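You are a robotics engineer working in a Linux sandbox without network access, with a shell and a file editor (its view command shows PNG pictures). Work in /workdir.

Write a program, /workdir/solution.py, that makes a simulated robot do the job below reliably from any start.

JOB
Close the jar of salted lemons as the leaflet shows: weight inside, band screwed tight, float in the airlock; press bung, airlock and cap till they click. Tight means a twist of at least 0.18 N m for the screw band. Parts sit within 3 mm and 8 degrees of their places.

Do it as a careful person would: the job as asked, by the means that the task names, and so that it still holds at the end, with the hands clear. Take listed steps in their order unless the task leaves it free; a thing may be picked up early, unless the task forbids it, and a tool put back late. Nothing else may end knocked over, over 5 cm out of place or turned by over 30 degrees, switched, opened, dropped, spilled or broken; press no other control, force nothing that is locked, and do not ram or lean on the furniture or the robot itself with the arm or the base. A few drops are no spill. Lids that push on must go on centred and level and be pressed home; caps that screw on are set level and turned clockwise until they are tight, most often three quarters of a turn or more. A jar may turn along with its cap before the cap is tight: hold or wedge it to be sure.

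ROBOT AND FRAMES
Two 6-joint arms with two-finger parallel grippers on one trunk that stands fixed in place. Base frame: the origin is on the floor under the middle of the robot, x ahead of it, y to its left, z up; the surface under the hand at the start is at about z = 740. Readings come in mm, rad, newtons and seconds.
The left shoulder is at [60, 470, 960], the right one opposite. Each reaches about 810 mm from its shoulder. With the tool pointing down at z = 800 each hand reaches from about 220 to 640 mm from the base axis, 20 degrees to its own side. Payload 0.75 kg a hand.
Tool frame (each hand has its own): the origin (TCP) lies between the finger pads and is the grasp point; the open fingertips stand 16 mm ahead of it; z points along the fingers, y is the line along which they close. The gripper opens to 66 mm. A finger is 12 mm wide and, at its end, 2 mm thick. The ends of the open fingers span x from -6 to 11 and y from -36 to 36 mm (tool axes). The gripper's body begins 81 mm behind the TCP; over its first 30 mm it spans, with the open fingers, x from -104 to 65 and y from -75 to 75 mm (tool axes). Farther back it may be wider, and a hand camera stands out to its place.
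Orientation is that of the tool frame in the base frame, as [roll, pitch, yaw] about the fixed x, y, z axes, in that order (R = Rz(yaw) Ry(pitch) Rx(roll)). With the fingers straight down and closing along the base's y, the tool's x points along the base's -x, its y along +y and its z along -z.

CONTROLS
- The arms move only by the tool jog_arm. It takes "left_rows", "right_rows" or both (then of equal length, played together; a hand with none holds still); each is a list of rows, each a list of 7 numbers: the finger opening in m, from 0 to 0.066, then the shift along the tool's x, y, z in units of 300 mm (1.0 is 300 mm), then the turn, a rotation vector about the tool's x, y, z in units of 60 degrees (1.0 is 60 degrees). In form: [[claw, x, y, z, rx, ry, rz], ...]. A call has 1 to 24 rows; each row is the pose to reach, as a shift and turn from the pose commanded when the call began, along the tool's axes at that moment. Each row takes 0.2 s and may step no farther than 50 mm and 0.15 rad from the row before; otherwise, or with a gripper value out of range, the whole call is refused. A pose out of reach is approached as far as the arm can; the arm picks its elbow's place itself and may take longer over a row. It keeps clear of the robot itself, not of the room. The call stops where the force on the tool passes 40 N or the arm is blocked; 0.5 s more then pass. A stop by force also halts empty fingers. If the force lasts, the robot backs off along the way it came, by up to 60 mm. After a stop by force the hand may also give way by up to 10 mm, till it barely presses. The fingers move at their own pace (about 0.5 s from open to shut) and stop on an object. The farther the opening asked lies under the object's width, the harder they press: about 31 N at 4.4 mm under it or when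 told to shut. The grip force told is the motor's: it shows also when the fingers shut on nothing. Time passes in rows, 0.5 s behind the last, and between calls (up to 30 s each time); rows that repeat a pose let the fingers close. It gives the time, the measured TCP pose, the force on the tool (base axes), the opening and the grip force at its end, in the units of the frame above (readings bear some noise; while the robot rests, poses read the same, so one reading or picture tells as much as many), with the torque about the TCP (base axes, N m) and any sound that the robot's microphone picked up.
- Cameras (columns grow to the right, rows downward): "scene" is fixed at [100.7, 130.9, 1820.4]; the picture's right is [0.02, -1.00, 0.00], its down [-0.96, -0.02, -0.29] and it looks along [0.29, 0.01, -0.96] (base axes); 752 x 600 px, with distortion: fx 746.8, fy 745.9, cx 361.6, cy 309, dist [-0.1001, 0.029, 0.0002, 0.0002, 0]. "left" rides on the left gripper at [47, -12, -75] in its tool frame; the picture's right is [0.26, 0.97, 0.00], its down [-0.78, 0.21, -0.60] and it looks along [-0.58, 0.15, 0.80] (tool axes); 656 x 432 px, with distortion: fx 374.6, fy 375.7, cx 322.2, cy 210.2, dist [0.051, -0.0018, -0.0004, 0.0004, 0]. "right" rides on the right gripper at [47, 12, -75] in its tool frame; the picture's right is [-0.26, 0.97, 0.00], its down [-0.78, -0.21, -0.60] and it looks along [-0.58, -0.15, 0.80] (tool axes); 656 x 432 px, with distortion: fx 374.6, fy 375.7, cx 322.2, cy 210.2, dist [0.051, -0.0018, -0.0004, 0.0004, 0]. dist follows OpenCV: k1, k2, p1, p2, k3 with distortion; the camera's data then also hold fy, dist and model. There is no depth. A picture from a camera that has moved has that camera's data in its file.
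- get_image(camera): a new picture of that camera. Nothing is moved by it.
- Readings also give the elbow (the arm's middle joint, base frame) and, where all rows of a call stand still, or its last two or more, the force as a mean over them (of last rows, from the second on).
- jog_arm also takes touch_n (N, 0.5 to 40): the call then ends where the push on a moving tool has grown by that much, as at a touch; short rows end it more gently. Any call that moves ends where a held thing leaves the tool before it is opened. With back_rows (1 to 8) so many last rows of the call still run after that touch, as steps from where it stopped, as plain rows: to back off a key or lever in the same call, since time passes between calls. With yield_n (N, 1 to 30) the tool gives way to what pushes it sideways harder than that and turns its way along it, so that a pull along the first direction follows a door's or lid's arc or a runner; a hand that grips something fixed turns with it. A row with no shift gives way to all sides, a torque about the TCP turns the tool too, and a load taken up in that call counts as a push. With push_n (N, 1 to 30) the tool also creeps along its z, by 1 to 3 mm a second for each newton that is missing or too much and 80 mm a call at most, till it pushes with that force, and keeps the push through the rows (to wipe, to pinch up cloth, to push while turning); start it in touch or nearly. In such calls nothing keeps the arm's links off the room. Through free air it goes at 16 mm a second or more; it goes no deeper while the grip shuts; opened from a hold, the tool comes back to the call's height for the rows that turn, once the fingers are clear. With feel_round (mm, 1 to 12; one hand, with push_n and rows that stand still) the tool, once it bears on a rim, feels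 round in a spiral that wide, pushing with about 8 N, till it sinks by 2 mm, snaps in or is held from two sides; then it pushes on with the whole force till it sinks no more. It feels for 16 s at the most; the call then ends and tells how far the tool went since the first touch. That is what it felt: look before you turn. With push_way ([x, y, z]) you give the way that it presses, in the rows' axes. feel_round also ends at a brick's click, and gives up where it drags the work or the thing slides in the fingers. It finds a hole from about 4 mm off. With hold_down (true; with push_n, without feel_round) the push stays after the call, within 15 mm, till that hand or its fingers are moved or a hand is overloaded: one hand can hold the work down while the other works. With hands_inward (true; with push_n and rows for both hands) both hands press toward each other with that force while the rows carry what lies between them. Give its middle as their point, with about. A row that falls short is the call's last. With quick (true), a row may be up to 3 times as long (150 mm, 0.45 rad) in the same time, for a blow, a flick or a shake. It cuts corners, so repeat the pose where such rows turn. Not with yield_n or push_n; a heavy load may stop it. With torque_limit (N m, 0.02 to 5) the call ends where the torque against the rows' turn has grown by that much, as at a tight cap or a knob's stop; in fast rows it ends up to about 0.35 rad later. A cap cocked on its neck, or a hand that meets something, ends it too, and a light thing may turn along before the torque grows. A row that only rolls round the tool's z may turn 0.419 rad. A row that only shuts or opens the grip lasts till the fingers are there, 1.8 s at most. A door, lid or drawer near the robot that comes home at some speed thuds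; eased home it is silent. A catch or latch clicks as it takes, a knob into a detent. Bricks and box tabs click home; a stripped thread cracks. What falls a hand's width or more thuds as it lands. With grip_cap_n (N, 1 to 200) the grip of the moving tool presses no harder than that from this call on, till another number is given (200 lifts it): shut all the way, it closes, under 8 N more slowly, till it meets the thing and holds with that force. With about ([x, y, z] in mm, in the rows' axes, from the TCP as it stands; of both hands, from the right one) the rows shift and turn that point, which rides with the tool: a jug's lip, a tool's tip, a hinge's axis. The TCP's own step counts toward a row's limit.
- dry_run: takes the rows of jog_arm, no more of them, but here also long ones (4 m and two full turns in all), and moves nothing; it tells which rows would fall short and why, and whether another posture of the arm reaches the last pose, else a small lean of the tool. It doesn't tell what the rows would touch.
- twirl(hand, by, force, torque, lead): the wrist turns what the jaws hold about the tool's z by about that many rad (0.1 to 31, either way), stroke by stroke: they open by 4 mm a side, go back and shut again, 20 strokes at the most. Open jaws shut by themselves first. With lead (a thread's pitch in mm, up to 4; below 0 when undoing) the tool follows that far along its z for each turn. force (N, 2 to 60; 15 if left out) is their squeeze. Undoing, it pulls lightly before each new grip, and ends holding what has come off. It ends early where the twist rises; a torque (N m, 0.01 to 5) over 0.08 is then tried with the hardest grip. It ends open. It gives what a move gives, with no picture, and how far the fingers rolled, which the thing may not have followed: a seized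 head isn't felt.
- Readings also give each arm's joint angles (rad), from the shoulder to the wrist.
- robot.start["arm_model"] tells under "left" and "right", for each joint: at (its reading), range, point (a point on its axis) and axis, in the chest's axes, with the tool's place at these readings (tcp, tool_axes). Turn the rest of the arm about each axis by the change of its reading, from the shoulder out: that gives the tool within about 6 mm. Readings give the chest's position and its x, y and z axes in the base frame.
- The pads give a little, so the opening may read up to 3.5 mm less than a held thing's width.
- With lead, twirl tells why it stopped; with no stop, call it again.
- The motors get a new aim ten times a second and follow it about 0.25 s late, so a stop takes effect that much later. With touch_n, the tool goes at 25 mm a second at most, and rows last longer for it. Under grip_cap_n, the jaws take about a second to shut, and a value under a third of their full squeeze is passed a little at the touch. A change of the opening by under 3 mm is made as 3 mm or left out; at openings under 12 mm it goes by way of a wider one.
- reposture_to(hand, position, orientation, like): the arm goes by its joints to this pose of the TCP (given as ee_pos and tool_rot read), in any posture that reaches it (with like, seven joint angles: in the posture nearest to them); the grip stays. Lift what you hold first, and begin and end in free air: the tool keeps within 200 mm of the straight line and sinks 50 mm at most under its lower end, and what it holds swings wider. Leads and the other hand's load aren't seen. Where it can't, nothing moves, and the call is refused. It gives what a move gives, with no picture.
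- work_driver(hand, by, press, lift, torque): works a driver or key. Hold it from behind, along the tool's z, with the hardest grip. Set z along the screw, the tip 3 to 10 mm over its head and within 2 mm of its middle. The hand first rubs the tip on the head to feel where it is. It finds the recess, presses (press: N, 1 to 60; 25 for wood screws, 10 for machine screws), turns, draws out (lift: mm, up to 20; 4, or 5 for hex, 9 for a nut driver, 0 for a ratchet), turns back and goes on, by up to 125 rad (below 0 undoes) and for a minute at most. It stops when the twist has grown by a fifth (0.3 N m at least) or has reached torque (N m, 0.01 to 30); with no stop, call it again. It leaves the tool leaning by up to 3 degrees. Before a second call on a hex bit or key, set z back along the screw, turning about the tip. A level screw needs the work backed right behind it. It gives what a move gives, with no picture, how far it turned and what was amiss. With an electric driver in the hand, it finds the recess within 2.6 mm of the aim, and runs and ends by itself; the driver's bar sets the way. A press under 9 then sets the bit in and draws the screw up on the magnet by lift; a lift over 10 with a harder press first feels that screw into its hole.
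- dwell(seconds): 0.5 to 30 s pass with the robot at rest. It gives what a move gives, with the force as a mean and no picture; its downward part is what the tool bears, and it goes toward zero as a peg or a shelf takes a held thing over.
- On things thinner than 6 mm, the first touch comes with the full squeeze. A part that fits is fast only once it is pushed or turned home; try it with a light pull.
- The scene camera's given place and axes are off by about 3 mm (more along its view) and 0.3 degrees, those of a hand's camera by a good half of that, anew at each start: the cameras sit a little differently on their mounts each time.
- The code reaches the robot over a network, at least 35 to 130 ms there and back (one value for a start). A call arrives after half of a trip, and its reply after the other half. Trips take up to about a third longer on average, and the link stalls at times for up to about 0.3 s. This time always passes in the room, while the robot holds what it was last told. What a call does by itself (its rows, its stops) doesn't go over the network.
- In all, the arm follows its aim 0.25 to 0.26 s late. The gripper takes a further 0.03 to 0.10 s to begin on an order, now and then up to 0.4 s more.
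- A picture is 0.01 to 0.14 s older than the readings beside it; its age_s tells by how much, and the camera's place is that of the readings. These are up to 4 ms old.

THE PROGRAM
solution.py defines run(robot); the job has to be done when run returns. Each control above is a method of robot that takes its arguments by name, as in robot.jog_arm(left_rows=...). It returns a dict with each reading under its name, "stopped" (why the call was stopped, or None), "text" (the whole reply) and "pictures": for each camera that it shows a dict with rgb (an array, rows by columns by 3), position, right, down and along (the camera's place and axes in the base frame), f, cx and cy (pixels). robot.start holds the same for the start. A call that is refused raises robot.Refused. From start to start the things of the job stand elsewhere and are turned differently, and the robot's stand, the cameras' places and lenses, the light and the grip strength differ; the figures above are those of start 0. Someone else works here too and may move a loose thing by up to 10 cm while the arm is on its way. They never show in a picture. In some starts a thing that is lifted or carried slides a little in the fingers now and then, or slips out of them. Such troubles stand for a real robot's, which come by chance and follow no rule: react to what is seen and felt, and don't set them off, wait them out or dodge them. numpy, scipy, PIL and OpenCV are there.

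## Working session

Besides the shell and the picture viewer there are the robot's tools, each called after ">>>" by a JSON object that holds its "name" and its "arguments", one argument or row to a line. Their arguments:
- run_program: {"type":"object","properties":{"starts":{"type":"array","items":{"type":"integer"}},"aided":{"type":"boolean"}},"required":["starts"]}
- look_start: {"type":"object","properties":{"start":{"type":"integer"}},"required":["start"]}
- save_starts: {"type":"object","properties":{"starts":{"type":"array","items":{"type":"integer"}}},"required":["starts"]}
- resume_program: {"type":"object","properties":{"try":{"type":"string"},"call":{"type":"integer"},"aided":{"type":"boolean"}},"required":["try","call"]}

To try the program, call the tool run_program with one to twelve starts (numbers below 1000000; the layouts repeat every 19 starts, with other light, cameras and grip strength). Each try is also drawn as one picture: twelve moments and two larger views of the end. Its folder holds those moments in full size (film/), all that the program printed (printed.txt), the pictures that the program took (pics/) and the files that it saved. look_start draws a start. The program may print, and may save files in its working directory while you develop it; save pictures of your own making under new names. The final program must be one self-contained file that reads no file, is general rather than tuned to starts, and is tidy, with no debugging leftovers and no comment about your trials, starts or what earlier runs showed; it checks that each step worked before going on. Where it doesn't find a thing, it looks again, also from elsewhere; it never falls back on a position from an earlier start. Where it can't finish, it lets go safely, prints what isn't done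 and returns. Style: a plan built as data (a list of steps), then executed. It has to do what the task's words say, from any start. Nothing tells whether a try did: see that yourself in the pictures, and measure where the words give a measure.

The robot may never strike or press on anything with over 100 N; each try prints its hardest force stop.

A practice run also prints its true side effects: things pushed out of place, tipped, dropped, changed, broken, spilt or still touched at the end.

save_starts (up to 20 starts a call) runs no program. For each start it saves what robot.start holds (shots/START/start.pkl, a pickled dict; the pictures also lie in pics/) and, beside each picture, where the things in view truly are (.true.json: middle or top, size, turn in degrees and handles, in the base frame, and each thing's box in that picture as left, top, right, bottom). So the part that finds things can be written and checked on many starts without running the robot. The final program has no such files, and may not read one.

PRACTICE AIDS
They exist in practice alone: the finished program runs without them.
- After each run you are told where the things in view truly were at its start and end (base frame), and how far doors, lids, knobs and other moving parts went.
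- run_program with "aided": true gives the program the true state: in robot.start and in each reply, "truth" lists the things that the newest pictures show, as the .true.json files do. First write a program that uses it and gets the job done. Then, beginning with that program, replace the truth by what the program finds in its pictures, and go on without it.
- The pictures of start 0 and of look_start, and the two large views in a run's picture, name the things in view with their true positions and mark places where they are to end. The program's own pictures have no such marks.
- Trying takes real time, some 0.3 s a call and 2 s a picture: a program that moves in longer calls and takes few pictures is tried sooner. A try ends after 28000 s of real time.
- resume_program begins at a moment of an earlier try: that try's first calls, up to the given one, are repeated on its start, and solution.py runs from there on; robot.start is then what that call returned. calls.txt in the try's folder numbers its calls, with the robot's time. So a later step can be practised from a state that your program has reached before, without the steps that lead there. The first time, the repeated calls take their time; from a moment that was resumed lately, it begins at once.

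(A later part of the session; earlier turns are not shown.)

```bash
cd /workdir && cat dev/src/40_vision.py dev/src/50_world.py
```

```text
# ---------------------------------------------------------------- pictures

Sighting = namedtuple("Sighting", "pose covariance quality shown")  # in the camera's frame


def camera_frame(data):
    u, _, v = np.linalg.svd(np.c_[data["right"], data["down"], data["along"]])
    return frame(u @ v, data["position"])


def finger_solids(opening):
    """Each finger as two convex solids in the tool frame."""
    half, solids = opening / 2, []
    for side in (1, -1):
        blade = [(0, 0, 1, 16.5), (0, 0, -1, 60), (1, 0, 0.19, 11.6), (-1, 0, 0.34, 8.0),
                 (0, side, 0.46, half + 9.9), (0, -side, -0.09, -half - 0.9)]
        root = [(0, 0, 1, -52), (0, 0, -1, 70), (1, 0, 0, 32), (-1, 0, 0, 30),
                (0, side, 0, half + 42), (0, -side, 0, -half - 4.5)]
        solids += [np.array(blade), np.array(root)]
    return solids


class Picture:
    """One picture with its lens. Points and poses are in the camera's frame."""

    def __init__(self, data, mount=None, opening=None):
        self.rgb, self.mount, self.opening = data["rgb"], mount, opening
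        self.size = np.array(self.rgb.shape[1::-1])
        self.focal = np.array([data["f"], data.get("fy", data["f"])])
        self.centre = np.array([data["cx"], data["cy"]])
        self.lens = data.get("dist", np.zeros(5))
        self.log = cv2.GaussianBlur(np.log(self.rgb.astype(np.float32) + 25), (0, 0), 0.7)
        gx, gy = cv2.Sobel(self.log, -1, 1, 0) / 4, cv2.Sobel(self.log, -1, 0, 1) / 4
        steep = np.sqrt((gx * gx + gy * gy).sum(2))
        # Edge directions as doubled angles, so that dark-to-light and light-to-dark count alike.
        self.grain = np.dstack([(gx * gx - gy * gy).sum(2), 2 * (gx * gy).sum(2)])
        self.grain /= (steep * (steep + 0.12) + 1e-6)[..., None]
        self.hsv = cv2.cvtColor(cv2.GaussianBlur(self.rgb.astype(np.float32), (0, 0), 0.8), cv2.COLOR_RGB2HSV)
        self.maps = {}
        # Every fourth pixel: 1 where the fingers leave the view free.
        grid = np.dstack(np.meshgrid(*(np.arange(0.0, n, 4) for n in self.size)))
        lens = np.array([[self.focal[0], 0, self.centre[0]], [0, self.focal[1], self.centre[1]], [0, 0, 1]])
        rays = cv2.undistortPoints(grid.reshape(-1, 1, 2), lens, np.array(self.lens, float))[:, 0]
        far = np.c_[rays, np.ones(len(rays))] * 1000
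        self.uncovered = self.shows(far).reshape(grid.shape[:2]).astype(np.float32)

    def colour(self, name):
        """How much each pixel has this colour, from 0 to 1."""
        if name not in self.maps:
            hue, saturation, value = cv2.split(self.hsv)
            if name == "white":
                match = ramp(1.2 - saturation / 0.3) * ramp(value / np.median(value) * 3 - 1.8)
            elif name == "warm":
                match = ramp(1 - (self.log[..., 2] - self.log[..., 0]) / 0.35)
            else:
                middle, width, least, most = COLOURS[name]
                match = (ramp(2 - 1.5 * np.abs((hue - middle + 180) % 360 - 180) / width) * ramp(value / 12 - 1)
                         * ramp((saturation - least) * 10 + 0.5) * ramp((most - saturation) * 10 + 0.5))
            if name == "table":
                match = np.maximum(match, ramp((self.rgb[..., 2] - 243.0) / 8))
            self.maps[name] = match.astype(np.float32)
        return self.maps[name]

    def project(self, points):
        x, y = np.moveaxis(np.clip(points[..., :2] / np.maximum(points[..., 2:], 1), -1.3, 1.3), -1, 0)
        k1, k2, p1, p2 = self.lens[:4]
        r2 = x * x + y * y
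        gain = 1 + k1 * r2 + k2 * r2 * r2
        return np.stack([x * gain + 2 * p1 * x * y + p2 * (r2 + 2 * x * x),
                         y * gain + 2 * p2 * x * y + p1 * (r2 + 2 * y * y)], -1) * self.focal + self.centre

    def shows(self, points, others=()):
        """Which points are in view and behind neither a finger nor one of the other parts."""
        pixels = self.project(points)
        shown = (points[:, 2] > 20) & (pixels > 3).all(1) & (pixels < self.size - 4).all(1)
        if self.opening is not None:
            for solid in finger_solids(self.opening):
                shown &= passes(self.mount[:3, 3], points @ self.mount[:3, :3].T, solid)
        for shape, pose in others:
            if not shape.clear:
                shown[shown] = ~shape.hides(pose, points[shown])
        return shown

    @staticmethod
    def sample(image, pixels, border=cv2.BORDER_REPLICATE):
        grid = np.array(pixels, np.float32, ndmin=3, order="C")
        return cv2.remap(image, grid, None, cv2.INTER_LINEAR, borderMode=border)

    def outline(self, shape, pose, others=()):
        """The visible edge points of a part, their pixels, normals and edge numbers, and their share of all."""
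        points, tangents, edge = shape.edges(pose, 3.5 * np.linalg.norm(pose[:3]) / self.focal[0])
        shown = self.shows(points, others)
        points, pixels = points[shown], self.project(points[shown])
        along = unit(self.project(points + 0.2 * tangents[shown]) - pixels)
        return points, pixels, along[:, ::-1] * [1, -1], edge[shown], shown.mean()

    def agreement(self, pixels, normals, reach):
        """How well the picture's edges follow an outline, for each shift of up to reach pixels."""
        cells = np.round(pixels).astype(int)
        low, high = cells.min(0), cells.max(0) + 1
        stencil = np.zeros((*(high - low)[::-1], 2), np.float32)
        doubled = np.c_[normals[:, 0] ** 2 - normals[:, 1] ** 2, 2 * normals[:, 0] * normals[:, 1]]
        np.add.at(stencil, tuple((cells - low).T[::-1]), doubled)
        x, y = np.meshgrid(np.arange(low[0] - reach, high[0] + reach), np.arange(low[1] - reach, high[1] + reach))
        window = cv2.remap(self.grain, x.astype(np.float32), y.astype(np.float32), cv2.INTER_NEAREST)
        return cv2.matchTemplate(window, stencil, cv2.TM_CCORR) / len(pixels)

    def align(self, shape, guesses, reach, others=()):
        """Shifts each guess by up to reach mm across the view to its best fit; best first."""
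        results = []
        for pose in guesses:
            _, pixels, normals, _, share = self.outline(shape, pose, others)
            if len(pixels) < 12:
                continue
            scale = self.focal[0] / pose[2]
            span = int(np.clip(reach * scale, 2, 70))
            score = cv2.GaussianBlur(self.agreement(pixels, normals, span), (0, 0), 1.0) * share ** 0.25
            row, column = np.unravel_index(score.argmax(), score.shape)
            results.append((score.max(), pose + np.r_[column - span, row - span, 0, 0, 0, 0] / scale))
        return [pose for _, pose in sorted(results, key=lambda result: -result[0])]

    def edge_peaks(self, pixels, normals, dark, reach):
        """Offsets and strengths of the edges (or dark lines) that cross each normal."""
        offsets = np.arange(-reach - 2.5, reach + 2.6, 0.5)
        lines = pixels[:, None] + offsets[:, None] * normals[:, None]
        aside = normals[:, None, ::-1] * [1.5, -1.5]
        level = sum(self.sample(self.log, lines + k * aside) for k in (-1, 0, 1)) / 3
        edge = np.linalg.norm(level[:, 7:-3] - level[:, 3:-7], axis=2)
        trough = np.maximum((level[:, 10:] + level[:, :-10]) / 2 - level[:, 5:-5], 0).sum(2)
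        strength = np.where(dark[:, None], trough, edge)
        before, here, after = strength[:, :-2], strength[:, 1:-1], strength[:, 2:]
        peak = (here >= before) & (here > after)
        between = 0.25 * (before - after) / np.minimum(before - 2 * here + after, -1e-6)
        return offsets[6:-6] + peak * between, peak * here / (here + 0.12)

    def fit(self, shape, guess, covariance, others=(), expected=None):
        """Fits a part's outline to the edges near a guess; None if too little of it shows."""
        pose, prior = guess, np.linalg.inv(covariance)
        expected = guess if expected is None else expected
        for reach, widths in ((5, (3, 2, 1.5)), (3, (1.5, 1, 1)), (2.5, (1, 0.7, 0.7))):
            points, pixels, normals, edge, share = self.outline(shape, pose, others)
            dark = edge < shape.lines
            if len(points) < 12:
                return None
            slope = np.stack([((self.project(points + 0.01 * e) - pixels) * normals).sum(1) * 100
                              for e in np.eye(3)], 1)
            j = np.c_[slope, np.cross(np.cross(points - pose[:3], slope), pose[3:])]
            offsets, strengths = self.edge_peaks(pixels, normals, dark, reach)
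            step, each = np.zeros(6), np.arange(len(points))
            for width in widths:
                pull = strengths ** 2 / (1 + ((offsets - (j @ step)[:, None]) / width) ** 2) ** 2
                best = pull.argmax(1)
                weight = 2 * pull[each, best]
                information = j.T @ (j * weight[:, None]) + prior
                step = np.linalg.solve(information, j.T @ (weight * offsets[each, best]) + prior @ (expected - pose))
            pose = np.r_[pose[:3] + step[:3], unit(pose[3:] + step[3:])]
        paint = carry(shape.facing(pose), shape.paint)
        paint = paint[self.shows(paint, others)]
        if len(paint) < 8:
            return None
        tint = self.sample(self.colour(shape.colour), self.project(paint)).mean()
        grain = self.sample(self.grain, pixels + normals * (j @ step)[:, None])[0]
        match = grain[:, 0] * (normals[:, 0] ** 2 - normals[:, 1] ** 2) + grain[:, 1] * 2 * normals.prod(1)
        match = np.average(np.where(dark, np.sqrt(pull.max(1)), match), weights=1 / (np.bincount(edge)[edge] + 6))
        pixel = np.linalg.norm(pose[:3]) / self.focal[0]
        blur = spread(0.25 * pixel, 0.4 * pixel / shape.size)
        blur[:3, :3] += np.outer(pose[:3], pose[:3]) * (0.3 * pixel / shape.size) ** 2
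        return Sighting(pose, np.linalg.inv(information) + blur, match * ramp(tint / 0.6), share)

    def track(self, shape, expected, covariance, others=()):
        """Measures a part close to where it is expected."""
        ray = unit(expected[:3])
        across = np.eye(3) - np.outer(ray, ray)
        reach = 3 * np.sqrt(np.linalg.eigvalsh(across @ covariance[:3, :3] @ across)[-1])
        depth = np.sqrt(ray @ covariance[:3, :3] @ ray)
        steps = (0, -1.2, 1.2) if depth * shape.size * self.focal[0] > 2 * expected[2] ** 2 else (0,)
        guesses = self.align(shape, [expected + np.r_[ray, 0, 0, 0] * depth * k for k in steps], reach, others)
        return self.fit(shape, guesses[0], covariance, others, expected) if guesses else None

    def search(self, shape, camera, slack, tilts, others=()):
        """Sightings of a part anywhere on the table, best first; slack is the camera's doubt, in rad."""
        x, y = np.meshgrid(np.arange(150, 800, 2.5), np.arange(-600, 600, 2.5), indexing="ij")
        z = TABLE + shape.depth(tilts[0]) * (1.2 if tilts[0] == 0 else 1)
        to_camera = inverse(camera)
        points = carry(to_camera, np.dstack([x, y, z + 0 * x]))
        pixels = self.project(points)
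        shown = self.sample(self.uncovered, pixels / 4, cv2.BORDER_CONSTANT) * (points[..., 2] > 20)
        tint, table = (self.sample(self.colour(name), pixels) * shown for name in (shape.colour, "table"))
        width = shape.radius / 2.5
        blobs = cv2.GaussianBlur(tint, (0, 0), 0.7 * width) - cv2.GaussianBlur(tint, (0, 0), 1.8 * width)
        blobs *= ramp(0.1 + 3 * cv2.GaussianBlur(table, (0, 0), 1.5 * width))
        peaks = np.argwhere((blobs > 0.015) & (blobs == ndimage.maximum_filter(blobs, int(2 * width))))
        sightings = []
        for (i, k), tilt in product(sorted(peaks, key=lambda peak: -blobs[tuple(peak)])[:6], tilts):
            lying = np.sin(tilt) > 0.1
            poses = [carry_pose(to_camera, shape.resting(x[i, k], y[i, k], tilt, heading))
                     for heading in np.arange(24 if lying else 1) * np.pi / 12]
            if slack > 0.02 and not lying:
                poses = [poses[0] * np.repeat([1 + slack * n, 1], 3) for n in (-1, 0, 1)]
            for guess in self.align(shape, poses, 0.7 * shape.size + 4, others)[:2 if lying else 1]:
                covariance = spread(4, 0.12 if lying else slack + 0.01)
                covariance[:3, :3] += np.outer(guess[:3], guess[:3]) * slack ** 2
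                sighting = self.fit(shape, guess, covariance, others)
                if sighting:
                    credit = self.on_table(shape, sighting.pose) * ramp(0.3 + sighting.shown)
                    sightings.append(sighting._replace(quality=sighting.quality * credit))
        return sorted(sightings, key=lambda sighting: -sighting.quality)

    def on_table(self, shape, pose):
        """Near 1 if the table shows round a part, near 0 for a drawing on the leaflet."""
        a = np.linspace(0, 2 * np.pi, 32, endpoint=False)
        ring = pose[:3] + np.c_[np.cos(a), np.sin(a), 0 * a] * (shape.size + 3)
        ring = ring[self.shows(ring)]
        return ramp(0.2 + 2.5 * self.sample(self.colour("table"), self.project(ring)).mean()) if len(ring) else 0.0


# ---------------------------------------------------------------- what is known

View = namedtuple("View", "camera q picture")


class World:
    """Estimates the errors of the arms and the cameras together with the poses of the parts.

    An arm's errors: six joint offsets, the turn and shift of its base, and those of its camera.
    The earlier belief (mean, prior) and the sightings made since give the state and its covariance.
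    """

    ARM_DOUBT = np.repeat([0.04, 0.005, 3.0, 0.003, 1.2], [6, 3, 3, 3, 3])
    SCENE_DOUBT = np.repeat([0.007, 4.0], 3)

    def __init__(self, start):
        doubts = {"left": self.ARM_DOUBT, "right": self.ARM_DOUBT, "scene": self.SCENE_DOUBT,
                  **dict.fromkeys(SHAPES, np.ones(6))}
        ends = np.cumsum([len(doubt) for doubt in doubts.values()])
        self.index = dict(zip(doubts, np.split(np.arange(ends[-1]), ends[:-1])))
        self.state, self.covariance = np.zeros(ends[-1]), np.diag(np.concatenate(list(doubts.values())) ** 2)
        self.mean, self.prior, self.sightings = self.state.copy(), self.covariance.copy(), []
        self.placed = []
        self.scene, self.mounts = camera_frame(start["pictures"]["scene"]), {}
        for hand in SIDE:
            tool = chain(hand, read_joints(start, hand))[0]
            axes = tool[:3, :3].T @ camera_frame(start["pictures"][hand])[:3, :3]
            self.mounts[hand] = frame(axes, [47.15, -12.5 * SIDE[hand], -75.5])

    def remove(self, shape):
        self.placed = [other for other in self.placed if other is not shape]
        self.sightings = [sighting for sighting in self.sightings if sighting[1] is not shape]

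    def place(self, shape, pose, doubt, on=None):
        """Starts a new belief about a part's pose. If it sits on another part, it moves with that."""
        self.remove(shape)
        self.placed.append(shape)
        index = self.index[shape]
        self.mean[index] = self.state[index] = pose
        for matrix in (self.prior, self.covariance):
            matrix[index] = matrix[self.index[on]] if on else 0
            matrix[:, index] = matrix[:, self.index[on]] if on else 0
            matrix[index, index] += np.square(doubt)

    def place_on_table(self, shape, pose):
        level = abs(pose[5]) > 0.99
        self.place(shape, pose, [100, 100, 0.3, 0.004, 0.004, 0.01] if level else [100, 100, 0.7, 1, 1, 0.02])

    def unsettle(self, keys, doubt, shift=0.0):
        """Allows for a change that these parts, or the errors of an arm, have in common."""
        index = np.concatenate([self.index[key] for key in keys])
        for values, matrix in ((self.mean, self.prior), (self.state, self.covariance)):
            values[index] += np.tile(shift + np.zeros(len(doubt)), len(keys))
            matrix[np.ix_(index, index)] += np.tile(np.diag(np.square(doubt)), (len(keys), len(keys)))

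    def pose(self, shape):
        return self.state[self.index[shape]]

    def parts(self, *left_out):
        return [(shape, self.pose(shape)) for shape in self.placed if shape not in left_out]

    def base(self, hand):
        errors = self.state[self.index[hand]]
        return swing(errors[6:9], shoulder(hand), errors[9:12])

    def offsets(self, hand):
        return self.state[self.index[hand][:6]]

    def tool(self, hand, q):
        """Where the tool truly is when the joints read q."""
        return self.base(hand) @ chain(hand, q + self.offsets(hand))[0]

    def postures(self, hand, tool):
        """The joint readings at which the tool truly is there."""
        return [q - self.offsets(hand) for q in postures(hand, inverse(self.base(hand)) @ tool)]

    def mount(self, hand):
        errors = self.state[self.index[hand]]
        return swing(errors[12:15], FINGERTIP, errors[15:]) @ self.mounts[hand]

    def camera(self, view):
        """A view's camera frame, and for each of its errors the turn and shift that it causes."""
        def free(axes, pivot):
            return np.block([[axes.T, np.cross(pivot, axes.T)], [0 * axes, axes.T]])

        if view.camera == "scene":
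            errors, place = self.state[self.index["scene"]], self.scene[:3, 3]
            return swing(errors[:3], place, errors[3:]) @ self.scene, free(np.eye(3), place)
        hand = view.camera
        tool, axes, points = chain(hand, view.q + self.offsets(hand))
        twists = np.vstack([np.c_[axes, np.cross(points, axes)], free(np.eye(3), shoulder(hand)),
                            free(tool[:3, :3], carry(tool, FINGERTIP))])
        return self.base(hand) @ tool @ self.mount(hand), twists

    def in_view(self, view, *left_out):
        """The parts and their poses in a view's camera frame."""
        to_camera = inverse(self.camera(view)[0])
        return [(shape, carry_pose(to_camera, pose)) for shape, pose in self.parts(*left_out)]

    def linearise(self, view, shape):
        """A part's pose in a view, its derivatives and the indices of the state that they belong to."""
        camera, twists = self.camera(view)
        pose, axes = self.pose(shape), camera[:3, :3]
        by_errors = -np.c_[(np.cross(twists[:, :3], pose[:3]) + twists[:, 3:]) @ axes,
                           np.cross(twists[:, :3], pose[3:]) @ axes].T
        return (carry_pose(inverse(camera), pose), np.c_[by_errors, np.kron(np.eye(2), axes.T)],
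                np.r_[self.index[view.camera], self.index[shape]])

    def predict(self, view, shape):
        """Where a part should show in a view, with the covariance of that."""
        pose, j, index = self.linearise(view, shape)
        return pose, j @ self.covariance[np.ix_(index, index)] @ j.T

    def add(self, view, shape, sighting):
        wobble = spread(0.15 + 0.0012 * np.linalg.norm(sighting.pose[:3]), 0.003)
        self.sightings.append((view, shape, sighting.pose,
                               np.linalg.cholesky(np.linalg.inv(sighting.covariance + wobble)).T))

    def solve(self, tolerances=(12, 6, 3, 3)):
        """Robust least squares, one round for each tolerance (in standard deviations)."""
        earlier = np.linalg.inv(self.prior)
        for tolerance in tolerances:
            information, pull = earlier.copy(), earlier @ (self.mean - self.state)
            for view, shape, seen, weights in self.sightings:
                pose, j, index = self.linearise(view, shape)
                j, miss = weights @ j, weights @ (seen - pose)
                trust = 1 / (1 + miss @ miss / tolerance ** 2)
                information[np.ix_(index, index)] += trust * j.T @ j
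                pull[index] += trust * j.T @ miss
            self.covariance = np.linalg.inv(information)
            self.state = self.state + self.covariance @ pull
            for shape in self.placed:
                self.state[self.index[shape][3:]] = unit(self.pose(shape)[3:])

    def learn(self):
        """Works the sightings into the belief for good."""
        self.solve()
        self.mean, self.prior, self.sightings = self.state.copy(), (self.covariance + self.covariance.T) / 2, []
```

```bash
cd /workdir && cat dev/src/55_stock.py dev/src/60_room.py dev/src/70_motion.py
```

```text
# ---------------------------------------------------------------- finding parts

FAINT = 0.2  # sightings of a lower quality count for nothing


def on_the_table(shape, camera, pose):
    """The resting pose, in the base frame, that a sighting stands for."""
    middle, axis = np.split(carry_pose(camera, pose), 2)
    tilt = min(shape.rests, key=lambda rest: abs(rest - np.arccos(np.clip(axis[2], -1, 1))))
    rest, eye = shape.resting(0, 0, tilt, np.arctan2(axis[1], axis[0])), camera[:3, 3]
    rest[:3] = eye + (middle - eye) * (rest[2] - eye[2]) / min(middle[2] - eye[2], -1)
    return rest


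def agree(world, shape, found, gate, least=0.04):
    """Places a part at the free spot that most of the (view, sightings) pairs bear out. True if there is one."""
    spots = [[(s, on_the_table(shape, world.camera(view)[0], s.pose)) for s in sightings if s.quality > FAINT]
             for view, sightings in found]
    best, most = None, least
    for sighting, pose in (pair for pairs in spots for pair in pairs):
        if gate < 20 and any(np.linalg.norm((at - pose)[:2]) < other.radius + 0.3 * shape.radius
                             for other, at in world.parts(shape)):
            continue
        backers = []
        for (view, _), pairs in zip(found, spots):
            near = [s for s, other in pairs
                    if np.linalg.norm(other[:3] - pose[:3]) < gate and other[3:] @ pose[3:] > 0.9]
            backers += [(view, s) for s in near[:1]]
        support = sum((s.quality - FAINT) ** 2 for _, s in backers) + 0.1 * (sighting.quality - FAINT) ** 2
        if support > most:
            best, most = (pose, backers), support
    if best:
        world.place_on_table(shape, best[0])
        for view, sighting in best[1]:
            world.add(view, shape, sighting)
    return best is not None


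def search(world, shape, view, tilts):
    """A calibrated view and the sightings of a part in it."""
    return view, view.picture.search(shape, world.camera(view)[0], 0.012, tilts, world.in_view(view, shape))


def calibrate(world, views):
    """Finds the standing parts in the first pictures and calibrates the arms on them."""
    found = {shape: [(view, view.picture.search(shape, world.camera(view)[0],
                                                0.01 if view.camera == "scene" else 0.06, [0.0]))
                     for view in views] for shape in SHAPES if shape.rests[0] == 0}
    for gate in (70, 25, 12):
        for shape in found:
            world.remove(shape)
        for shape in found:
            agree(world, shape, found[shape], gate)
        world.solve([*(gate / 5 * np.array([8, 4, 2, 1, 1])), 4, 3, 3])


# ---------------------------------------------------------------- what is in the way

# The levels at which the outline has the colour, the turns tried (degrees), the least distance from
# the robot, the margin to add, and how far the front leans back over the whole height.
Furnishing = namedtuple("Furnishing", "colour levels length width height turns nearest margin slant")
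FURNISHINGS = [Furnishing("warm", (0,), 420, 193, 267, range(-30, 31, 2), 480, 2, 130),  # leaflet
               Furnishing("wood", (28,), 124, 56, 28, range(-90, 90, 3), 250, 1, 0),  # drainer
               Furnishing("wood", (12, 60, 120), 48, 48, 182, (0,), 450, 10, 0)]  # salt mill
CELL = 3.0
GRID = np.dstack(np.meshgrid(np.arange(150, 900, CELL), np.arange(-600, 600, CELL), indexing="ij"))


def level_map(world, views, colour, height, blocks=()):
    """The mean of a colour on a level plane, over the views in which no block hides the cell."""
    cells = np.dstack([GRID, np.full(GRID.shape[:2], TABLE + height)])
    total = count = 0
    for view in views:
        picture, camera = view.picture, world.camera(view)[0]
        points = carry(inverse(camera), cells)
        pixels = picture.project(points)
        shown = picture.sample(picture.uncovered, pixels / 4, cv2.BORDER_CONSTANT) * (points[..., 2] > 20)
        for planes in blocks:
            shown *= passes(camera[:3, 3], cells - camera[:3, 3], planes)
        total, count = total + shown * picture.sample(picture.colour(colour), pixels), count + shown
    return (total / np.maximum(count, 1.5)).astype(np.float32)


def block(place, width, length, height, margin=0.0, slant=0.0):
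    """A block that stands on the table, as a convex solid."""
    normals = unit(np.array([(-1, 0, slant / height), (1, 0, 0), (0, 1, 0), (0, -1, 0), UP])) @ place[:3, :3].T
    points = np.array([(-width, 0, 0), (width, 0, 0), (0, length, 0), (0, -length, 0), (0, 0, 2 * height)]) / 2
    return np.c_[normals, (normals * carry(place, points)).sum(1) + margin]


def find_block(world, views, thing, blocks):
    """The block that a furnishing takes up, or None if it doesn't show."""
    tint = np.min([level_map(world, views, thing.colour, level, blocks) for level in thing.levels], axis=0)
    span = int(np.hypot(thing.length, thing.width) / 2 / CELL) + 6
    around = np.dstack(np.mgrid[-span:span + 1, -span:span + 1]) * CELL
    most, place = 0.3, None
    for angle in np.radians(thing.turns):
        outside = (np.abs(around @ turn_z(angle)[:2, :2]) - [thing.width / 2, thing.length / 2]).max(2)
        rim = -outside * np.exp(-(outside / 7) ** 2)
        kernel = sum(sign * part / part.sum() for sign, part in ((1, ramp(rim)), (-1, ramp(-rim)), (0.3, outside < 0)))
        score = cv2.filter2D(tint, -1, kernel, borderType=cv2.BORDER_REPLICATE) * (GRID[..., 0] > thing.nearest)
        if score.max() > most:
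            most, place = score.max(), frame(turn_z(angle), [*GRID.reshape(-1, 2)[score.argmax()], TABLE])
    if place is None:
        return None
    return block(place, thing.width, thing.length, thing.height, thing.margin, thing.slant)


class Room:
    """The table top and the furnishings on and beside it."""

    def __init__(self, world, views):
        table = level_map(world, views, "table", 0)
        on_top = cv2.morphologyEx((table > 0.3).astype(np.uint8), cv2.MORPH_CLOSE, np.ones((33, 33), np.uint8))
        self.inland = cv2.distanceTransform(np.pad(on_top, 1), cv2.DIST_L2, 3)[1:-1, 1:-1] * CELL
        middle = (np.abs(GRID[:, 0, 0] - 420) < 80)
        off_top = (np.median(on_top[middle], axis=0) < 0.5) & (GRID[0, :, 1] < -200)
        edge = GRID[0, off_top, 1].max(initial=-600)
        self.blocks = []
        for thing in FURNISHINGS:
            planes = find_block(world, views, thing, self.blocks)
            if planes is not None:
                self.blocks.append(planes)
        self.blocks.append(block(frame(origin=[650, edge - 250, TABLE]), 400, 400, 255))  # the plant's table

    def distance(self, points, parts):
        """Distance of each point from the furnishings and from the parts, given as (shape, pose)."""
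        distances = [(points @ planes[:, :3].T - planes[:, 3]).max(-1) for planes in self.blocks]
        for shape, pose in parts:
            along = (points - pose[:3]) @ pose[3:]
            off_axis = np.linalg.norm(points - pose[:3] - along[..., None] * pose[3:], axis=-1)
            for radius, low, high in shape.bulk:
                gaps = np.array([off_axis - radius, np.abs(along + (shape.height - low - high) / 2) - (high - low) / 2])
                distances.append(np.linalg.norm(np.maximum(gaps, 0), axis=0) + np.minimum(gaps.max(0), 0))
        return np.min(distances, axis=0)


# ---------------------------------------------------------------- moving

def hand_spheres(opening):
    """Rows (x, y, z, radius) that stand for a hand in its tool frame, the fingertips first."""
    rows = [(x, side * (opening / 2 + y), 16 - back, 0.5 + 0.1 * back)
            for back in (0, 7, 15, 25, 38, 52, 66) for side in (1, -1)
            for x in (8 + 0.19 * back, -2 - 0.34 * back) for y in (0.05 * back, 1.9 + 0.4 * back)]
    rows += [(x, y, -88, 18) for x in (-14, 14) for y in (-64, -32, 0, 32, 64)]
    rows += [(x, y, z, 20) for x, z in ((-92, -104), (-66, -104), (-92, -128), (53, -82)) for y in (-12, 12)]
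    rows += [(0, 0, z, 42) for z in (-125, -160, -200)]
    return np.array(rows)


def clearance(room, parts, hand, q, world, opening, load=None):
    """The least gap between an arm, with the (shape, pose in the tool frame) that it holds, and all else."""
    tool, _, joints = chain(hand, q + world.offsets(hand))
    spheres = hand_spheres(opening)
    if load is not None:
        shape, pose = load
        a = np.arange(10) * np.pi / 5
        rims = [np.c_[r * np.cos(a), r * np.sin(a), z - shape.height / 2 + 0 * a]
                for r, *ends in shape.bulk for z in ends]
        rims = carry(shape.facing(pose), np.vstack(rims))
        spheres = np.vstack([spheres, np.c_[rims, np.ones(len(rims))]])
    points = carry(world.base(hand), np.vstack([carry(tool, spheres[:, :3]), np.linspace(joints[2], joints[3], 6)]))
    radii = np.r_[spheres[:, 3], [42] * 6]
    over_table = (points[:, 2] - TABLE - radii) * np.where(radii < 3, 10, 1)
    return min((room.distance(points, parts) - radii).min(), over_table.min())


def strain(q):
    """How awkward a posture is; infinite if it's out of range."""
    margin = np.minimum(q - JOINT_LOW, JOINT_HIGH - q)
    if margin.min() < 0.1 or q[2] < 0.5:
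        return np.inf
    return ((ramp(1 - margin / 0.45) ** 2).sum() + 3 * ramp((1 - q[2]) / 0.5) ** 2
            + 4 * ramp(1 - abs(q[4]) / 0.45) ** 2 + 0.15 * q[3] ** 2 + 0.05 * q[5] ** 2)


class Arm:
    """Moves an arm to true poses, allowing for the sag and the friction of its joints."""

    def __init__(self, robot, world, hand):
        self.robot, self.world, self.hand = robot, world, hand
        self.opening = OPEN
        self.read(robot.start)
        self.aim = self.q

    def read(self, reply):
        self.q = read_joints(reply, self.hand)
        self.width = reply[self.hand + "_gripper_width"]
        self.reply = reply
        if reply.get("stopped"):
            self.aim = self.q

    @property
    def tool(self):
        return self.world.tool(self.hand, self.q)

    def nearest(self, tool, q):
        """The posture for a tool pose that follows on from q, or None if that's out of range."""
        options = [q + wrap(option - q) for option in self.world.postures(self.hand, tool)]
        best = min(options, key=lambda option: np.abs(option - q).sum(), default=None)
        return best if options and (best > JOINT_LOW + 0.02).all() and (best < JOINT_HIGH - 0.02).all() else None

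    def aims(self, path):
        """The joint commands that lead the arm through these postures."""
        before, aims = self.q, []
        mean, half = joint_lag(self.hand, before)
        drag = np.clip(self.aim - before - mean, -1.5 * half, 1.5 * half)
        for q in path:
            mean, half = joint_lag(self.hand, q)
            drag = np.where(q - before > 0.0006, np.maximum(drag, 0.85 * half), drag)
            drag = np.where(q - before < -0.0006, np.minimum(drag, -0.85 * half), drag)
            aims.append(q + mean + drag)
            before = q
        return aims

    def play(self, aims, **options):
        """Sends joint commands as rows, with more rows in between where they lie far apart."""
        steps, last = [], self.aim
        for aim in aims:
            change = inverse(chain(self.hand, last)[0]) @ chain(self.hand, aim)[0]
            count = 1 + int(max(np.linalg.norm(change[:3, 3]) / 40, np.linalg.norm(turn_vector(change[:3, :3])) / 0.13))
            steps += list(np.linspace(last, aim, count + 1)[1:])
            last = aim
        for first in range(0, len(steps), 24):
            origin, rows = inverse(chain(self.hand, self.aim)[0]), []
            for self.aim in steps[first:first + 24]:
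                change = origin @ chain(self.hand, self.aim)[0]
                rows.append([self.opening / 1000, *(change[:3, 3] / 300), *(turn_vector(change[:3, :3]) * 3 / np.pi)])
            self.read(self.robot.jog_arm(**{self.hand + "_rows": np.array(rows).tolist()}, **options))
            if self.reply["stopped"]:
                break
        return self.reply

    def path(self, goal, pace):
        """Postures along the straight way to a tool pose, at most pace mm apart."""
        start, q, path = self.tool, self.q, []
        shift, rotation = goal[:3, 3] - start[:3, 3], turn_vector(goal[:3, :3] @ start[:3, :3].T)
        count = 1 + int(max(np.linalg.norm(shift) / pace, np.linalg.norm(rotation) / 0.1))
        for share in np.linspace(0, 1, count + 1)[1:]:
            q = self.nearest(swing(share * rotation, start[:3, 3], share * shift) @ start, q)
            if q is None:
                raise Setback("the arm doesn't reach there")
            path.append(q)
        return path

    def miss(self, goal):
        return carry(self.tool, FINGERTIP) - carry(goal, FINGERTIP)

    def move(self, goal, pace=8.0):
        """Goes straight to a tool pose. Returns by how much it stays off."""
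        aims = self.aims(self.path(goal, pace))
        if self.play(aims + aims[-1:])["stopped"]:
            raise Setback(self.reply["stopped"])
        return self.miss(goal)

    def home_in(self, goal, tolerance):
        """Corrects a few times until the fingertips are within the tolerance, seen from above."""
        for _ in range(6):
            miss = self.move(goal)
            if np.hypot(*miss[:2]) < tolerance and abs(miss[2]) < 2:
                break

    def reposture(self, q):
        """Lets the robot find its own way to a posture."""
        aim = self.aims([q])[0]
        tool = chain(self.hand, aim)[0]
        reply = self.robot.reposture_to(
            hand=self.hand, position=tool[:3, 3].tolist(), like=np.insert(aim, 2, 0).tolist(),
            orientation=Rotation.from_matrix(tool[:3, :3]).as_euler("xyz").tolist())
        self.aim = aim
        self.read(reply)

    def swing_to(self, q):
        """Goes to a posture with all joints moving evenly."""
        if self.play(self.aims([q]) * 2)["stopped"]:
            raise Setback(self.reply["stopped"])
        if np.abs(self.q - q).max() > 0.05:
            self.reposture(q)

    def grip(self, opening, **options):
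        self.opening = opening
        return self.play([self.aim] * 3, **options)

    def give(self, q, force, point):
        """The extra joint commands that make a point of the hand push with this force."""
        lever = point - self.world.tool(self.hand, q)[:3, 3]
        return jacobian(self.hand, q).T @ np.r_[force, np.cross(lever, force)] / 1000 / STIFFNESS

    def press(self, goal, force, point):
        """Pushes a point straight down, with a force that would be left if the tool reached the goal."""
        q = self.nearest(goal, self.q)
        aim = q + joint_lag(self.hand, q)[0] + self.give(q, -force * UP, point)
        return self.play([*np.linspace(self.aim, aim, 7)[1:], aim])
```

```bash
cd /workdir && cat dev/src/75_grasp.py dev/src/80_work.py dev/src/85_job.py
```

```text
# ---------------------------------------------------------------- choosing a grasp

PINCH = np.array([3.0, 0.0, 12.0])  # the point of the tool frame that lies on a held part's axis

# A part is this wide between the fingers, whose tips stay above the floor (a height over its foot);
# the leans are the angles between the fingers and its axis that suit the grip.
Grip = namedtuple("Grip", "width floor leans force", defaults=[200])
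FROM_ABOVE = (0, 8, 16, 24, 32, 40, 48)
FROM_THE_SIDE = (50, 60, 70, 80, 90)

Stance = namedtuple("Stance", "cost hand grip lean heading q")


def gape(grip):
    return float(np.clip(grip.width + 16, 24, OPEN))


def grasp(shape, pose, grip, lean, heading):
    """The tool frame that holds a part in this pose."""
    side = np.cross(UP, pose[3:]) if abs(pose[5]) < 0.9 else np.cross(pose[3:], [1.0, 0, 0])
    axes = np.c_[np.cross(unit(side), pose[3:]), unit(side), pose[3:]] @ tool_axes(heading, lean)
    return frame(axes, shape.point(pose, grip.floor + 6 + 3 * abs(np.sin(lean))) - axes @ PINCH)


def best_stance(world, room, parts, hand, shape, pose, grip, lean, rise):
    """The best way for a hand to hold a part in a pose at this lean and rise by that much, or None."""
    options = []
    for heading in np.arange(36) * np.pi / 18:
        tool = grasp(shape, pose, grip, lean, heading)
        if tool[2, 2] < 0.1:
            for pair in zip(world.postures(hand, tool), world.postures(hand, raised(tool, rise))):
                if np.abs(pair[1] - pair[0]).max() < 0.6:
                    options.append((max(map(strain, pair)), heading, pair))
    best = None
    for cost, heading, pair in sorted(options, key=lambda option: option[0]):
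        if cost >= (best.cost if best else np.inf):
            break
        gap = min(clearance(room, parts, hand, q, world, gape(grip)) for q in pair)
        cost += 3 * max(0, 1 - gap / 12) ** 2 + 10 * (gap < 0)
        if best is None or cost < best.cost:
            best = Stance(cost, hand, grip, lean, heading, pair[0])
    return best


def best_transfer(takes, puts):
    """Of two lists of stances, the best pair with the same hold on the part: (cost, take, put)."""
    pairs = [(take.cost + put.cost + (take.grip.leans is FROM_ABOVE) * (take.lean / 0.5) ** 2, take, put)
             for take in takes for put in puts if take[1:4] == put[1:4]]
    return min(pairs, key=lambda pair: pair[0], default=(np.inf, None, None))


# ---------------------------------------------------------------- looking and moving about

# Tool poses for the left hand, mirrored for the right: x, y, z, heading and lean.
PARK = (270, 440, 1040, -0.3, 0.0)
LOOKOUTS = [(350, 330, 980, 0.0, -0.1), (320, 120, 980, 0.0, -0.1), (300, 200, 970, -0.9, 0.1),
            (500, 260, 990, -1.8, 0.0)]

Load = namedtuple("Load", "shape pose arm stance")  # the pose is in the tool frame


class Workplace:
    """The robot at the table: what it knows, what it holds and what is on the jar (with the height of each foot)."""

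    def __init__(self, robot):
        self.robot = robot
        self.world = World(robot.start)
        self.arms = {hand: Arm(robot, self.world, hand) for hand in SIDE}
        self.stack = {JAR: 0.0}
        self.room = None
        self.load = None

    def look(self, camera):
        data = self.robot.get_image(camera=camera)["pictures"][camera]
        if camera == "scene":
            return View(camera, None, Picture(data))
        arm = self.arms[camera]
        return View(camera, arm.q, Picture(data, self.world.mount(camera), arm.width))

    def others(self, view, shape):
        """What may hide a part in a view."""
        others = self.world.in_view(view, shape)
        if self.load and self.load.arm.hand == view.camera:
            others.append((self.load.shape, carry_pose(inverse(view.picture.mount), self.load.pose)))
        return others

    def measure(self, view, shape, slack=1.0):
        """Measures a part about where it's believed to be. Returns the quality, 0 if it isn't seen."""
        pose, covariance = self.world.predict(view, shape)
        others = self.others(view, shape)
        if pose[2] < 40 or view.picture.outline(shape, pose, others)[4] < 0.2:
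            return 0.0
        sighting = view.picture.track(shape, pose, 2 * covariance + spread(slack, 0.02), others)
        if not sighting or sighting.quality < FAINT + 0.05:
            return 0.0
        self.world.add(view, shape, sighting)
        return sighting.quality

    def inspect(self, arm, shapes, slack=1.0):
        """Measures parts from where a hand is. Returns the view and the quality for each."""
        view = self.look(arm.hand)
        self.world.unsettle([arm.hand], np.repeat([0.001, 0.0, 0.3, 0.0], [6, 3, 3, 6]))
        qualities = {}
        for shape in shapes:
            qualities[shape] = self.measure(view, shape, slack)
            self.world.solve((6, 3))
        self.world.learn()
        return view, qualities

    def lookout(self, hand, place):
        x, y, z, heading, lean = place
        tool = frame(tool_axes(heading * SIDE[hand], lean), [x, y * SIDE[hand], z])
        return min(self.world.postures(hand, tool), key=lambda q: abs(q[3]))

    def survey(self):
        """Finds the parts and the furnishings, and calibrates the arms."""
        for hand, arm in self.arms.items():
            arm.reposture(self.lookout(hand, PARK))
        views = [self.look("scene")]
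        for hand, arm in self.arms.items():
            for place in LOOKOUTS:
                arm.swing_to(self.lookout(hand, place))
                views.append(self.look(hand))
            arm.swing_to(self.lookout(hand, PARK))
        self.take_stock(views)

    def take_stock(self, views):
        world = self.world
        calibrate(world, views)
        for shape in SHAPES:
            if shape not in world.placed:
                agree(world, shape, [search(world, shape, view, shape.rests[:1]) for view in views], 12)
                world.solve()
        world.sightings = []
        for view, shape in product(views, world.placed):
            self.measure(view, shape, 1.5)
        world.learn()
        self.room = Room(world, views)

    def seek(self, shape):
        """Searches the whole table for a part, from more and more places."""
        world, found = self.world, []
        was = world.pose(shape).copy()
        world.remove(shape)
        free = [arm for arm in self.arms.values() if not self.load or self.load.arm is not arm]
        free.sort(key=lambda arm: -SIDE[arm.hand] * was[1])
        for arm in free:
            self.park(arm)
        found.append(search(world, shape, self.look("scene"), shape.rests))
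        for arm in free:
            for place in LOOKOUTS:
                self.travel(self.take_turn(arm.hand), self.lookout(arm.hand, place))
                found.append(search(world, shape, self.look(arm.hand), shape.rests))
                if agree(world, shape, found, 12, 0.15):
                    world.learn()
                    return
        if not agree(world, shape, found, 12):
            raise Setback(f"the {shape.name} isn't to be seen")
        world.learn()

    def gap(self, arm, q):
        load = self.load[:2] if self.load and self.load.arm is arm else None
        return clearance(self.room, self.world.parts(), arm.hand, q, self.world, arm.width, load)

    def travel(self, arm, goal):
        """Goes to a posture by the shortest of some ways that keeps clear of everything."""
        def lifted(q, height):
            tool = self.world.tool(arm.hand, q)
            for inward in (0.0, 0.1, 0.2, 0.3):
                shift = height * UP + inward * (shoulder(arm.hand) - tool[:3, 3]) * [1, 1, 0]
                higher = arm.nearest(frame(origin=shift) @ tool, q)
                if higher is not None and strain(higher) < np.inf and np.abs(higher - q).max() < 1.5:
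                    return higher
            return q

        def worst(a, b):
            """The least gap on a leg; at its own ends the way needn't be any clearer than they are."""
            stops = np.linspace(a, b, 4 + int(np.abs(b - a) @ [30, 30, 25, 12, 12, 8]))
            return min(self.gap(arm, q) + (25 - min(ends[0], 25)) * ramp(1 - np.linalg.norm(q - arm.q) / 0.3)
                       + (25 - min(ends[1], 25)) * ramp(1 - np.linalg.norm(q - goal) / 0.3) for q in stops)

        if goal is None:
            raise Setback("the arm doesn't reach there")
        ends, best = (self.gap(arm, arm.q), self.gap(arm, goal)), (-np.inf,)
        for first, second in ((0, 0), (0, 60), (60, 0), (60, 60), (130, 60), (60, 130), (130, 130), (220, 60),
                              (60, 220), (220, 130), (130, 220), (220, 220)):
            way = [lifted(arm.q, first)] * (first > 0) + [lifted(goal, second)] * (second > 0) + [goal]
            least = min(worst(a, b) for a, b in zip([arm.q] + way, way))
            if least > best[0]:
                best = least, way
            if least > 20:
                break
        for q in best[1]:
            arm.swing_to(q)
        return best[0]

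    def park(self, arm):
        q = self.lookout(arm.hand, PARK)
        if np.abs(q - arm.q).max() > 0.1:
            self.travel(arm, q)

    def take_turn(self, hand):
        """Gets the other arm out of the way and gives this one."""
        for arm in self.arms.values():
            if arm.hand != hand:
                self.park(arm)
        return self.arms[hand]


# ---------------------------------------------------------------- the job

GRIPS = {WEIGHT: [Grip(14, 9.5, FROM_ABOVE)],
         LID: [Grip(25, 8.5, FROM_ABOVE)],
         BAND: [Grip(58.5, 2.0, FROM_ABOVE)],
         BUNG: [Grip(23, 9.5, FROM_ABOVE, 6)],
         CUP: [Grip(30, 26.0, FROM_THE_SIDE)],
         FLOAT: [Grip(18, 22.0, FROM_ABOVE)],
         CAP: [Grip(38.7, 1.0, FROM_ABOVE)]}

# Heights of the part's foot over the table: where it can first touch on its way down, where the
# fingers leave it, and where it ends.
Step = namedtuple("Step", "action shape onto entry leave seat")
PLAN = [Step("set", WEIGHT, JAR, 134.0, 116.0, 104.0),
        Step("set", LID, JAR, 134.0, 128.2, 128.2),
        Step("set", BAND, JAR, 136.5, 129.5, 129.5),
        Step("screw", BAND, JAR, None, None, 122.4),
        Step("click", BUNG, LID, 147.6, 138.8, 138.8),
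        Step("click", CUP, BUNG, 158.3, 143.0, 143.0),
        Step("set", FLOAT, CUP, 205.0, 185.0, 161.0),
        Step("click", CAP, CUP, 205.0, 194.0, 194.0)]

PITCH = 5.0


class Job(Workplace):
    def seat(self, step, height):
        """The pose of a part that is on its way into its seat, with its foot at this height."""
        pose = self.world.pose(step.onto)
        return np.r_[step.onto.point(pose, height - self.stack[step.onto] + step.shape.height / 2), pose[3:]]

    def stances(self, shape, pose, grips, rise, left_out=()):
        parts = self.world.parts(shape, *left_out)
        found = [best_stance(self.world, self.room, parts, hand, shape, pose, grip, np.radians(lean), rise)
                 for hand, grip in product(SIDE, grips) for lean in {*grip.leans, *np.negative(grip.leans)}]
        return [stance for stance in found if stance]

    def choose(self, step):
        shape = step.shape
        takes = self.stances(shape, self.world.pose(shape), GRIPS[shape], 40)
        puts = self.stances(shape, self.seat(step, step.leave), GRIPS[shape], step.entry - step.leave + 25, self.stack)
        return best_transfer(takes, puts)

    def take_hold(self, shape, stance, company=()):
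        """Looks at a part from close by and closes the fingers on it."""
        arm, world = self.take_turn(stance.hand), self.world

        def goal():
            return grasp(shape, world.pose(shape), stance.grip, stance.lean, stance.heading)

        pose = world.pose(shape)
        rise = pose[2] + shape.depth(np.arccos(np.clip(-pose[5], -1, 1))) + 12 - carry(goal(), FINGERTIP)[2]
        if arm.opening != gape(stance.grip):
            arm.grip(gape(stance.grip))
        self.travel(arm, arm.nearest(raised(goal(), rise + 8), stance.q))
        arm.move(raised(goal(), rise))
        if not self.inspect(arm, [shape, *company], 2.0)[1][shape]:
            raise Setback(f"the {shape.name} isn't where it was")
        arm.home_in(raised(goal(), rise - 7), 1.2)
        arm.move(raised(goal(), 4))
        if arm.move(goal())[2] > 3:
            raise Setback("the fingers are in touch with something")
        pose = carry_pose(inverse(arm.tool), world.pose(shape)) * [1, 0, 1, 1, 0, 1]
        arm.grip(0.0, grip_cap_n=stance.grip.force)
        if not -8 < arm.width - stance.grip.width < 2:
            raise Setback(f"the fingers didn't get the {shape.name}")
        self.load = Load(shape, np.r_[pose[:3], unit(pose[3:])], arm, stance)
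        return arm

    def pick(self, shape, stance):
        arm = self.take_hold(shape, stance)
        self.world.remove(shape)
        arm.move(raised(arm.tool, 35))
        view = self.look(arm.hand)
        self.measure_load(view)
        return view

    def measure_load(self, view):
        shape, pose, arm, stance = self.load
        to_camera = inverse(view.picture.mount)
        shape = shape.squashed(to_camera[:3, 1], min(1.0, (arm.width + 1.5) / stance.grip.width))
        both = np.kron(np.eye(2), to_camera[:3, :3])
        covariance = both @ np.diag(np.square([1.5, 0.7, 1.5, 0.08, 0.03, 0.08])) @ both.T
        sighting = view.picture.track(shape, carry_pose(to_camera, pose), covariance)
        if not sighting or sighting.quality < FAINT:
            raise Setback(f"the {shape.name} isn't in the fingers")
        self.load = self.load._replace(pose=carry_pose(view.picture.mount, sighting.pose))

    def holding_at(self, stance, target):
        """The tool frame, as near to the stance as may be, that brings the load to the target pose."""
        planned = grasp(self.load.shape, target, stance.grip, stance.lean, stance.heading)[:3, :3]
        axis = planned @ self.load.pose[3:]
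        normal = np.cross(axis, target[3:])
        axes = turn(unit(normal) * np.arctan2(np.linalg.norm(normal), axis @ target[3:])) @ planned
        return frame(axes, target[:3] - axes @ self.load.pose[:3])

    def vantage(self, view, tool, q, shape):
        """A posture near a tool pose from which the hand's camera sees a part well."""
        arm, best = self.arms[view.camera], (-np.inf, None)
        for shift in product((-80, -40, 0, 40, 80), (-80, -40, 0, 40, 80), (0, 30)):
            near = arm.nearest(frame(origin=shift) @ tool, q)
            if near is not None and strain(near) < 5:
                there = view._replace(q=near)
                pose = self.world.predict(there, shape)[0]
                share = view.picture.outline(shape, pose, self.others(there, shape))[4]
                score = np.log(share + 0.02) - np.linalg.norm(shift) / 150
                if score > best[0] and self.gap(arm, near) > 12:
                    best = score, near
        return best[1]

    def on_the_jar(self):
        """The parts of the stack that can be seen, from the top down."""
        return [shape for shape in reversed(self.stack) if shape is not WEIGHT]

    def insert(self, step, put, view):
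        arm = self.load.arm

        def goal(height):
            return self.holding_at(put, self.seat(step, height))

        top = self.on_the_jar()[0] if step.onto is JAR else step.onto
        self.travel(arm, self.vantage(view, goal(step.entry + 25), put.q, top))
        view, seen = self.inspect(arm, self.on_the_jar(), 2.0)
        if not any(seen.values()):
            raise Setback("the jar isn't where it was")
        self.measure_load(view)
        arm.move(goal(step.entry + 20))
        arm.move(goal(step.entry + 8))
        self.measure_load(self.inspect(arm, self.on_the_jar())[0])
        for offset in [(0, 0), (0, 0), (1, 0), (-0.5, 0.9), (-0.5, -0.9), (0, 0)]:
            aside = frame(origin=[*offset, 0])
            arm.home_in(aside @ goal(step.entry + 2.5), 0.7)
            if arm.move(aside @ goal(step.entry - 4.5), 2)[2] < 2.5:
                break
        else:
            raise Setback(f"the {step.shape.name} doesn't go in")
        return goal(step.leave)

    def let_go(self, rise):
        arm, grip = self.load.arm, self.load.stance.grip
        arm.move(arm.tool)
        arm.grip(min(OPEN, grip.width + 8))
        self.load = None
        arm.move(raised(arm.tool, rise))
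        return arm

    def leave_on_jar(self, step):
        """Lets go of a part on the jar and measures how it sits."""
        shape = step.shape
        self.world.unsettle(list(self.stack), [1.5, 1.5, 0, 0, 0, 0])
        self.world.place(shape, self.seat(step, step.seat), [2, 2, 2, 0.05, 0.05, 0.05], step.onto)
        self.stack[shape] = step.seat
        arm = self.let_go(30)
        arm.grip(OPEN)
        seen = self.inspect(arm, {shape: 0, **dict.fromkeys(self.on_the_jar())})[1]
        return seen[shape], self.world.pose(shape) - self.seat(step, step.seat)

    def over_top(self, shape, gap):
        """Sets the fingertips, this far apart, on top of a part on the jar. Returns the arm and the point."""
        grip = Grip(gap - 16, shape.height, FROM_ABOVE)
        stance = min(self.stances(shape, self.world.pose(shape), [grip], 30, self.stack),
                     key=lambda option: option.cost + (option.lean / 0.3) ** 2)
        arm = self.take_turn(stance.hand)
        axes = tool_axes(stance.heading, stance.lean)
        corner = FINGERTIP + [5 * np.sign(stance.lean), 0, 0]

        def goal(height):
            return frame(axes, shape.point(self.world.pose(shape), shape.height + height) - axes @ corner)

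        self.travel(arm, arm.nearest(goal(25), stance.q))
        arm.move(goal(15))
        self.inspect(arm, self.on_the_jar())
        arm.grip(gap)
        arm.home_in(goal(4), 1.0)
        arm.move(goal(-1), 2)
        return arm, carry(arm.tool, corner)

    def turning_range(self, arm, tool, q, pivot, way):
        """How far a hand can go round the upright through the pivot, to 0.1 rad."""
        parts = self.world.parts(*self.stack)
        for count in range(70):
            tool = swing(0.1 * way * UP, pivot) @ tool
            pair = [arm.nearest(raised(tool, height), q) for height in (0, 35)]
            if (any(ahead is None or strain(ahead) > 4 for ahead in pair) or np.abs(pair[0] - q).max() > 0.3
                    or clearance(self.room, parts, arm.hand, pair[0], self.world, OPEN) < 8):
                break
            q = pair[0]
        return 0.1 * count, q

    def turning_stance(self, shape):
        """The stance from which a hand can best turn a part on the jar clockwise."""
        pose, options = self.world.pose(shape), []
        for stance in self.stances(shape, pose, GRIPS[shape], 35, self.stack):
            arm, tool = self.arms[stance.hand], grasp(shape, pose, *stance[2:5])
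            (back, q), (ahead, _) = (self.turning_range(arm, tool, stance.q, pose[:3], way) for way in (1, -1))
            cost = 2 / (back + ahead + 0.01) + (stance.lean / 0.5) ** 2 + stance.cost
            options.append(stance._replace(cost=cost, heading=stance.heading + back, q=q))
        return min(options, key=lambda option: option.cost)

    def twist(self, arm, pivot):
        """Turns the band clockwise as far as the arm can, pressing the jar down. Returns the angle."""
        start, path = arm.tool, [arm.q]
        for angle in np.arange(0.1, self.turning_range(arm, start, arm.q, pivot, -1)[0] + 0.05, 0.1):
            path.append(arm.nearest(swing(-angle * UP, pivot, -angle * PITCH / 2 / np.pi * UP) @ start, path[-1]))
        aims = [aim + arm.give(q, -10 * UP, pivot) for aim, q in zip(arm.aims(path), path)]
        arm.play(aims[:1] * 2)
        arm.play(aims[1:] + aims[-1:], torque_limit=0.3)
        change = arm.tool[:3, :3] @ start[:3, :3].T
        return (0.3 - np.arctan2(change[1, 0], change[0, 0])) % (2 * np.pi) - 0.3
```

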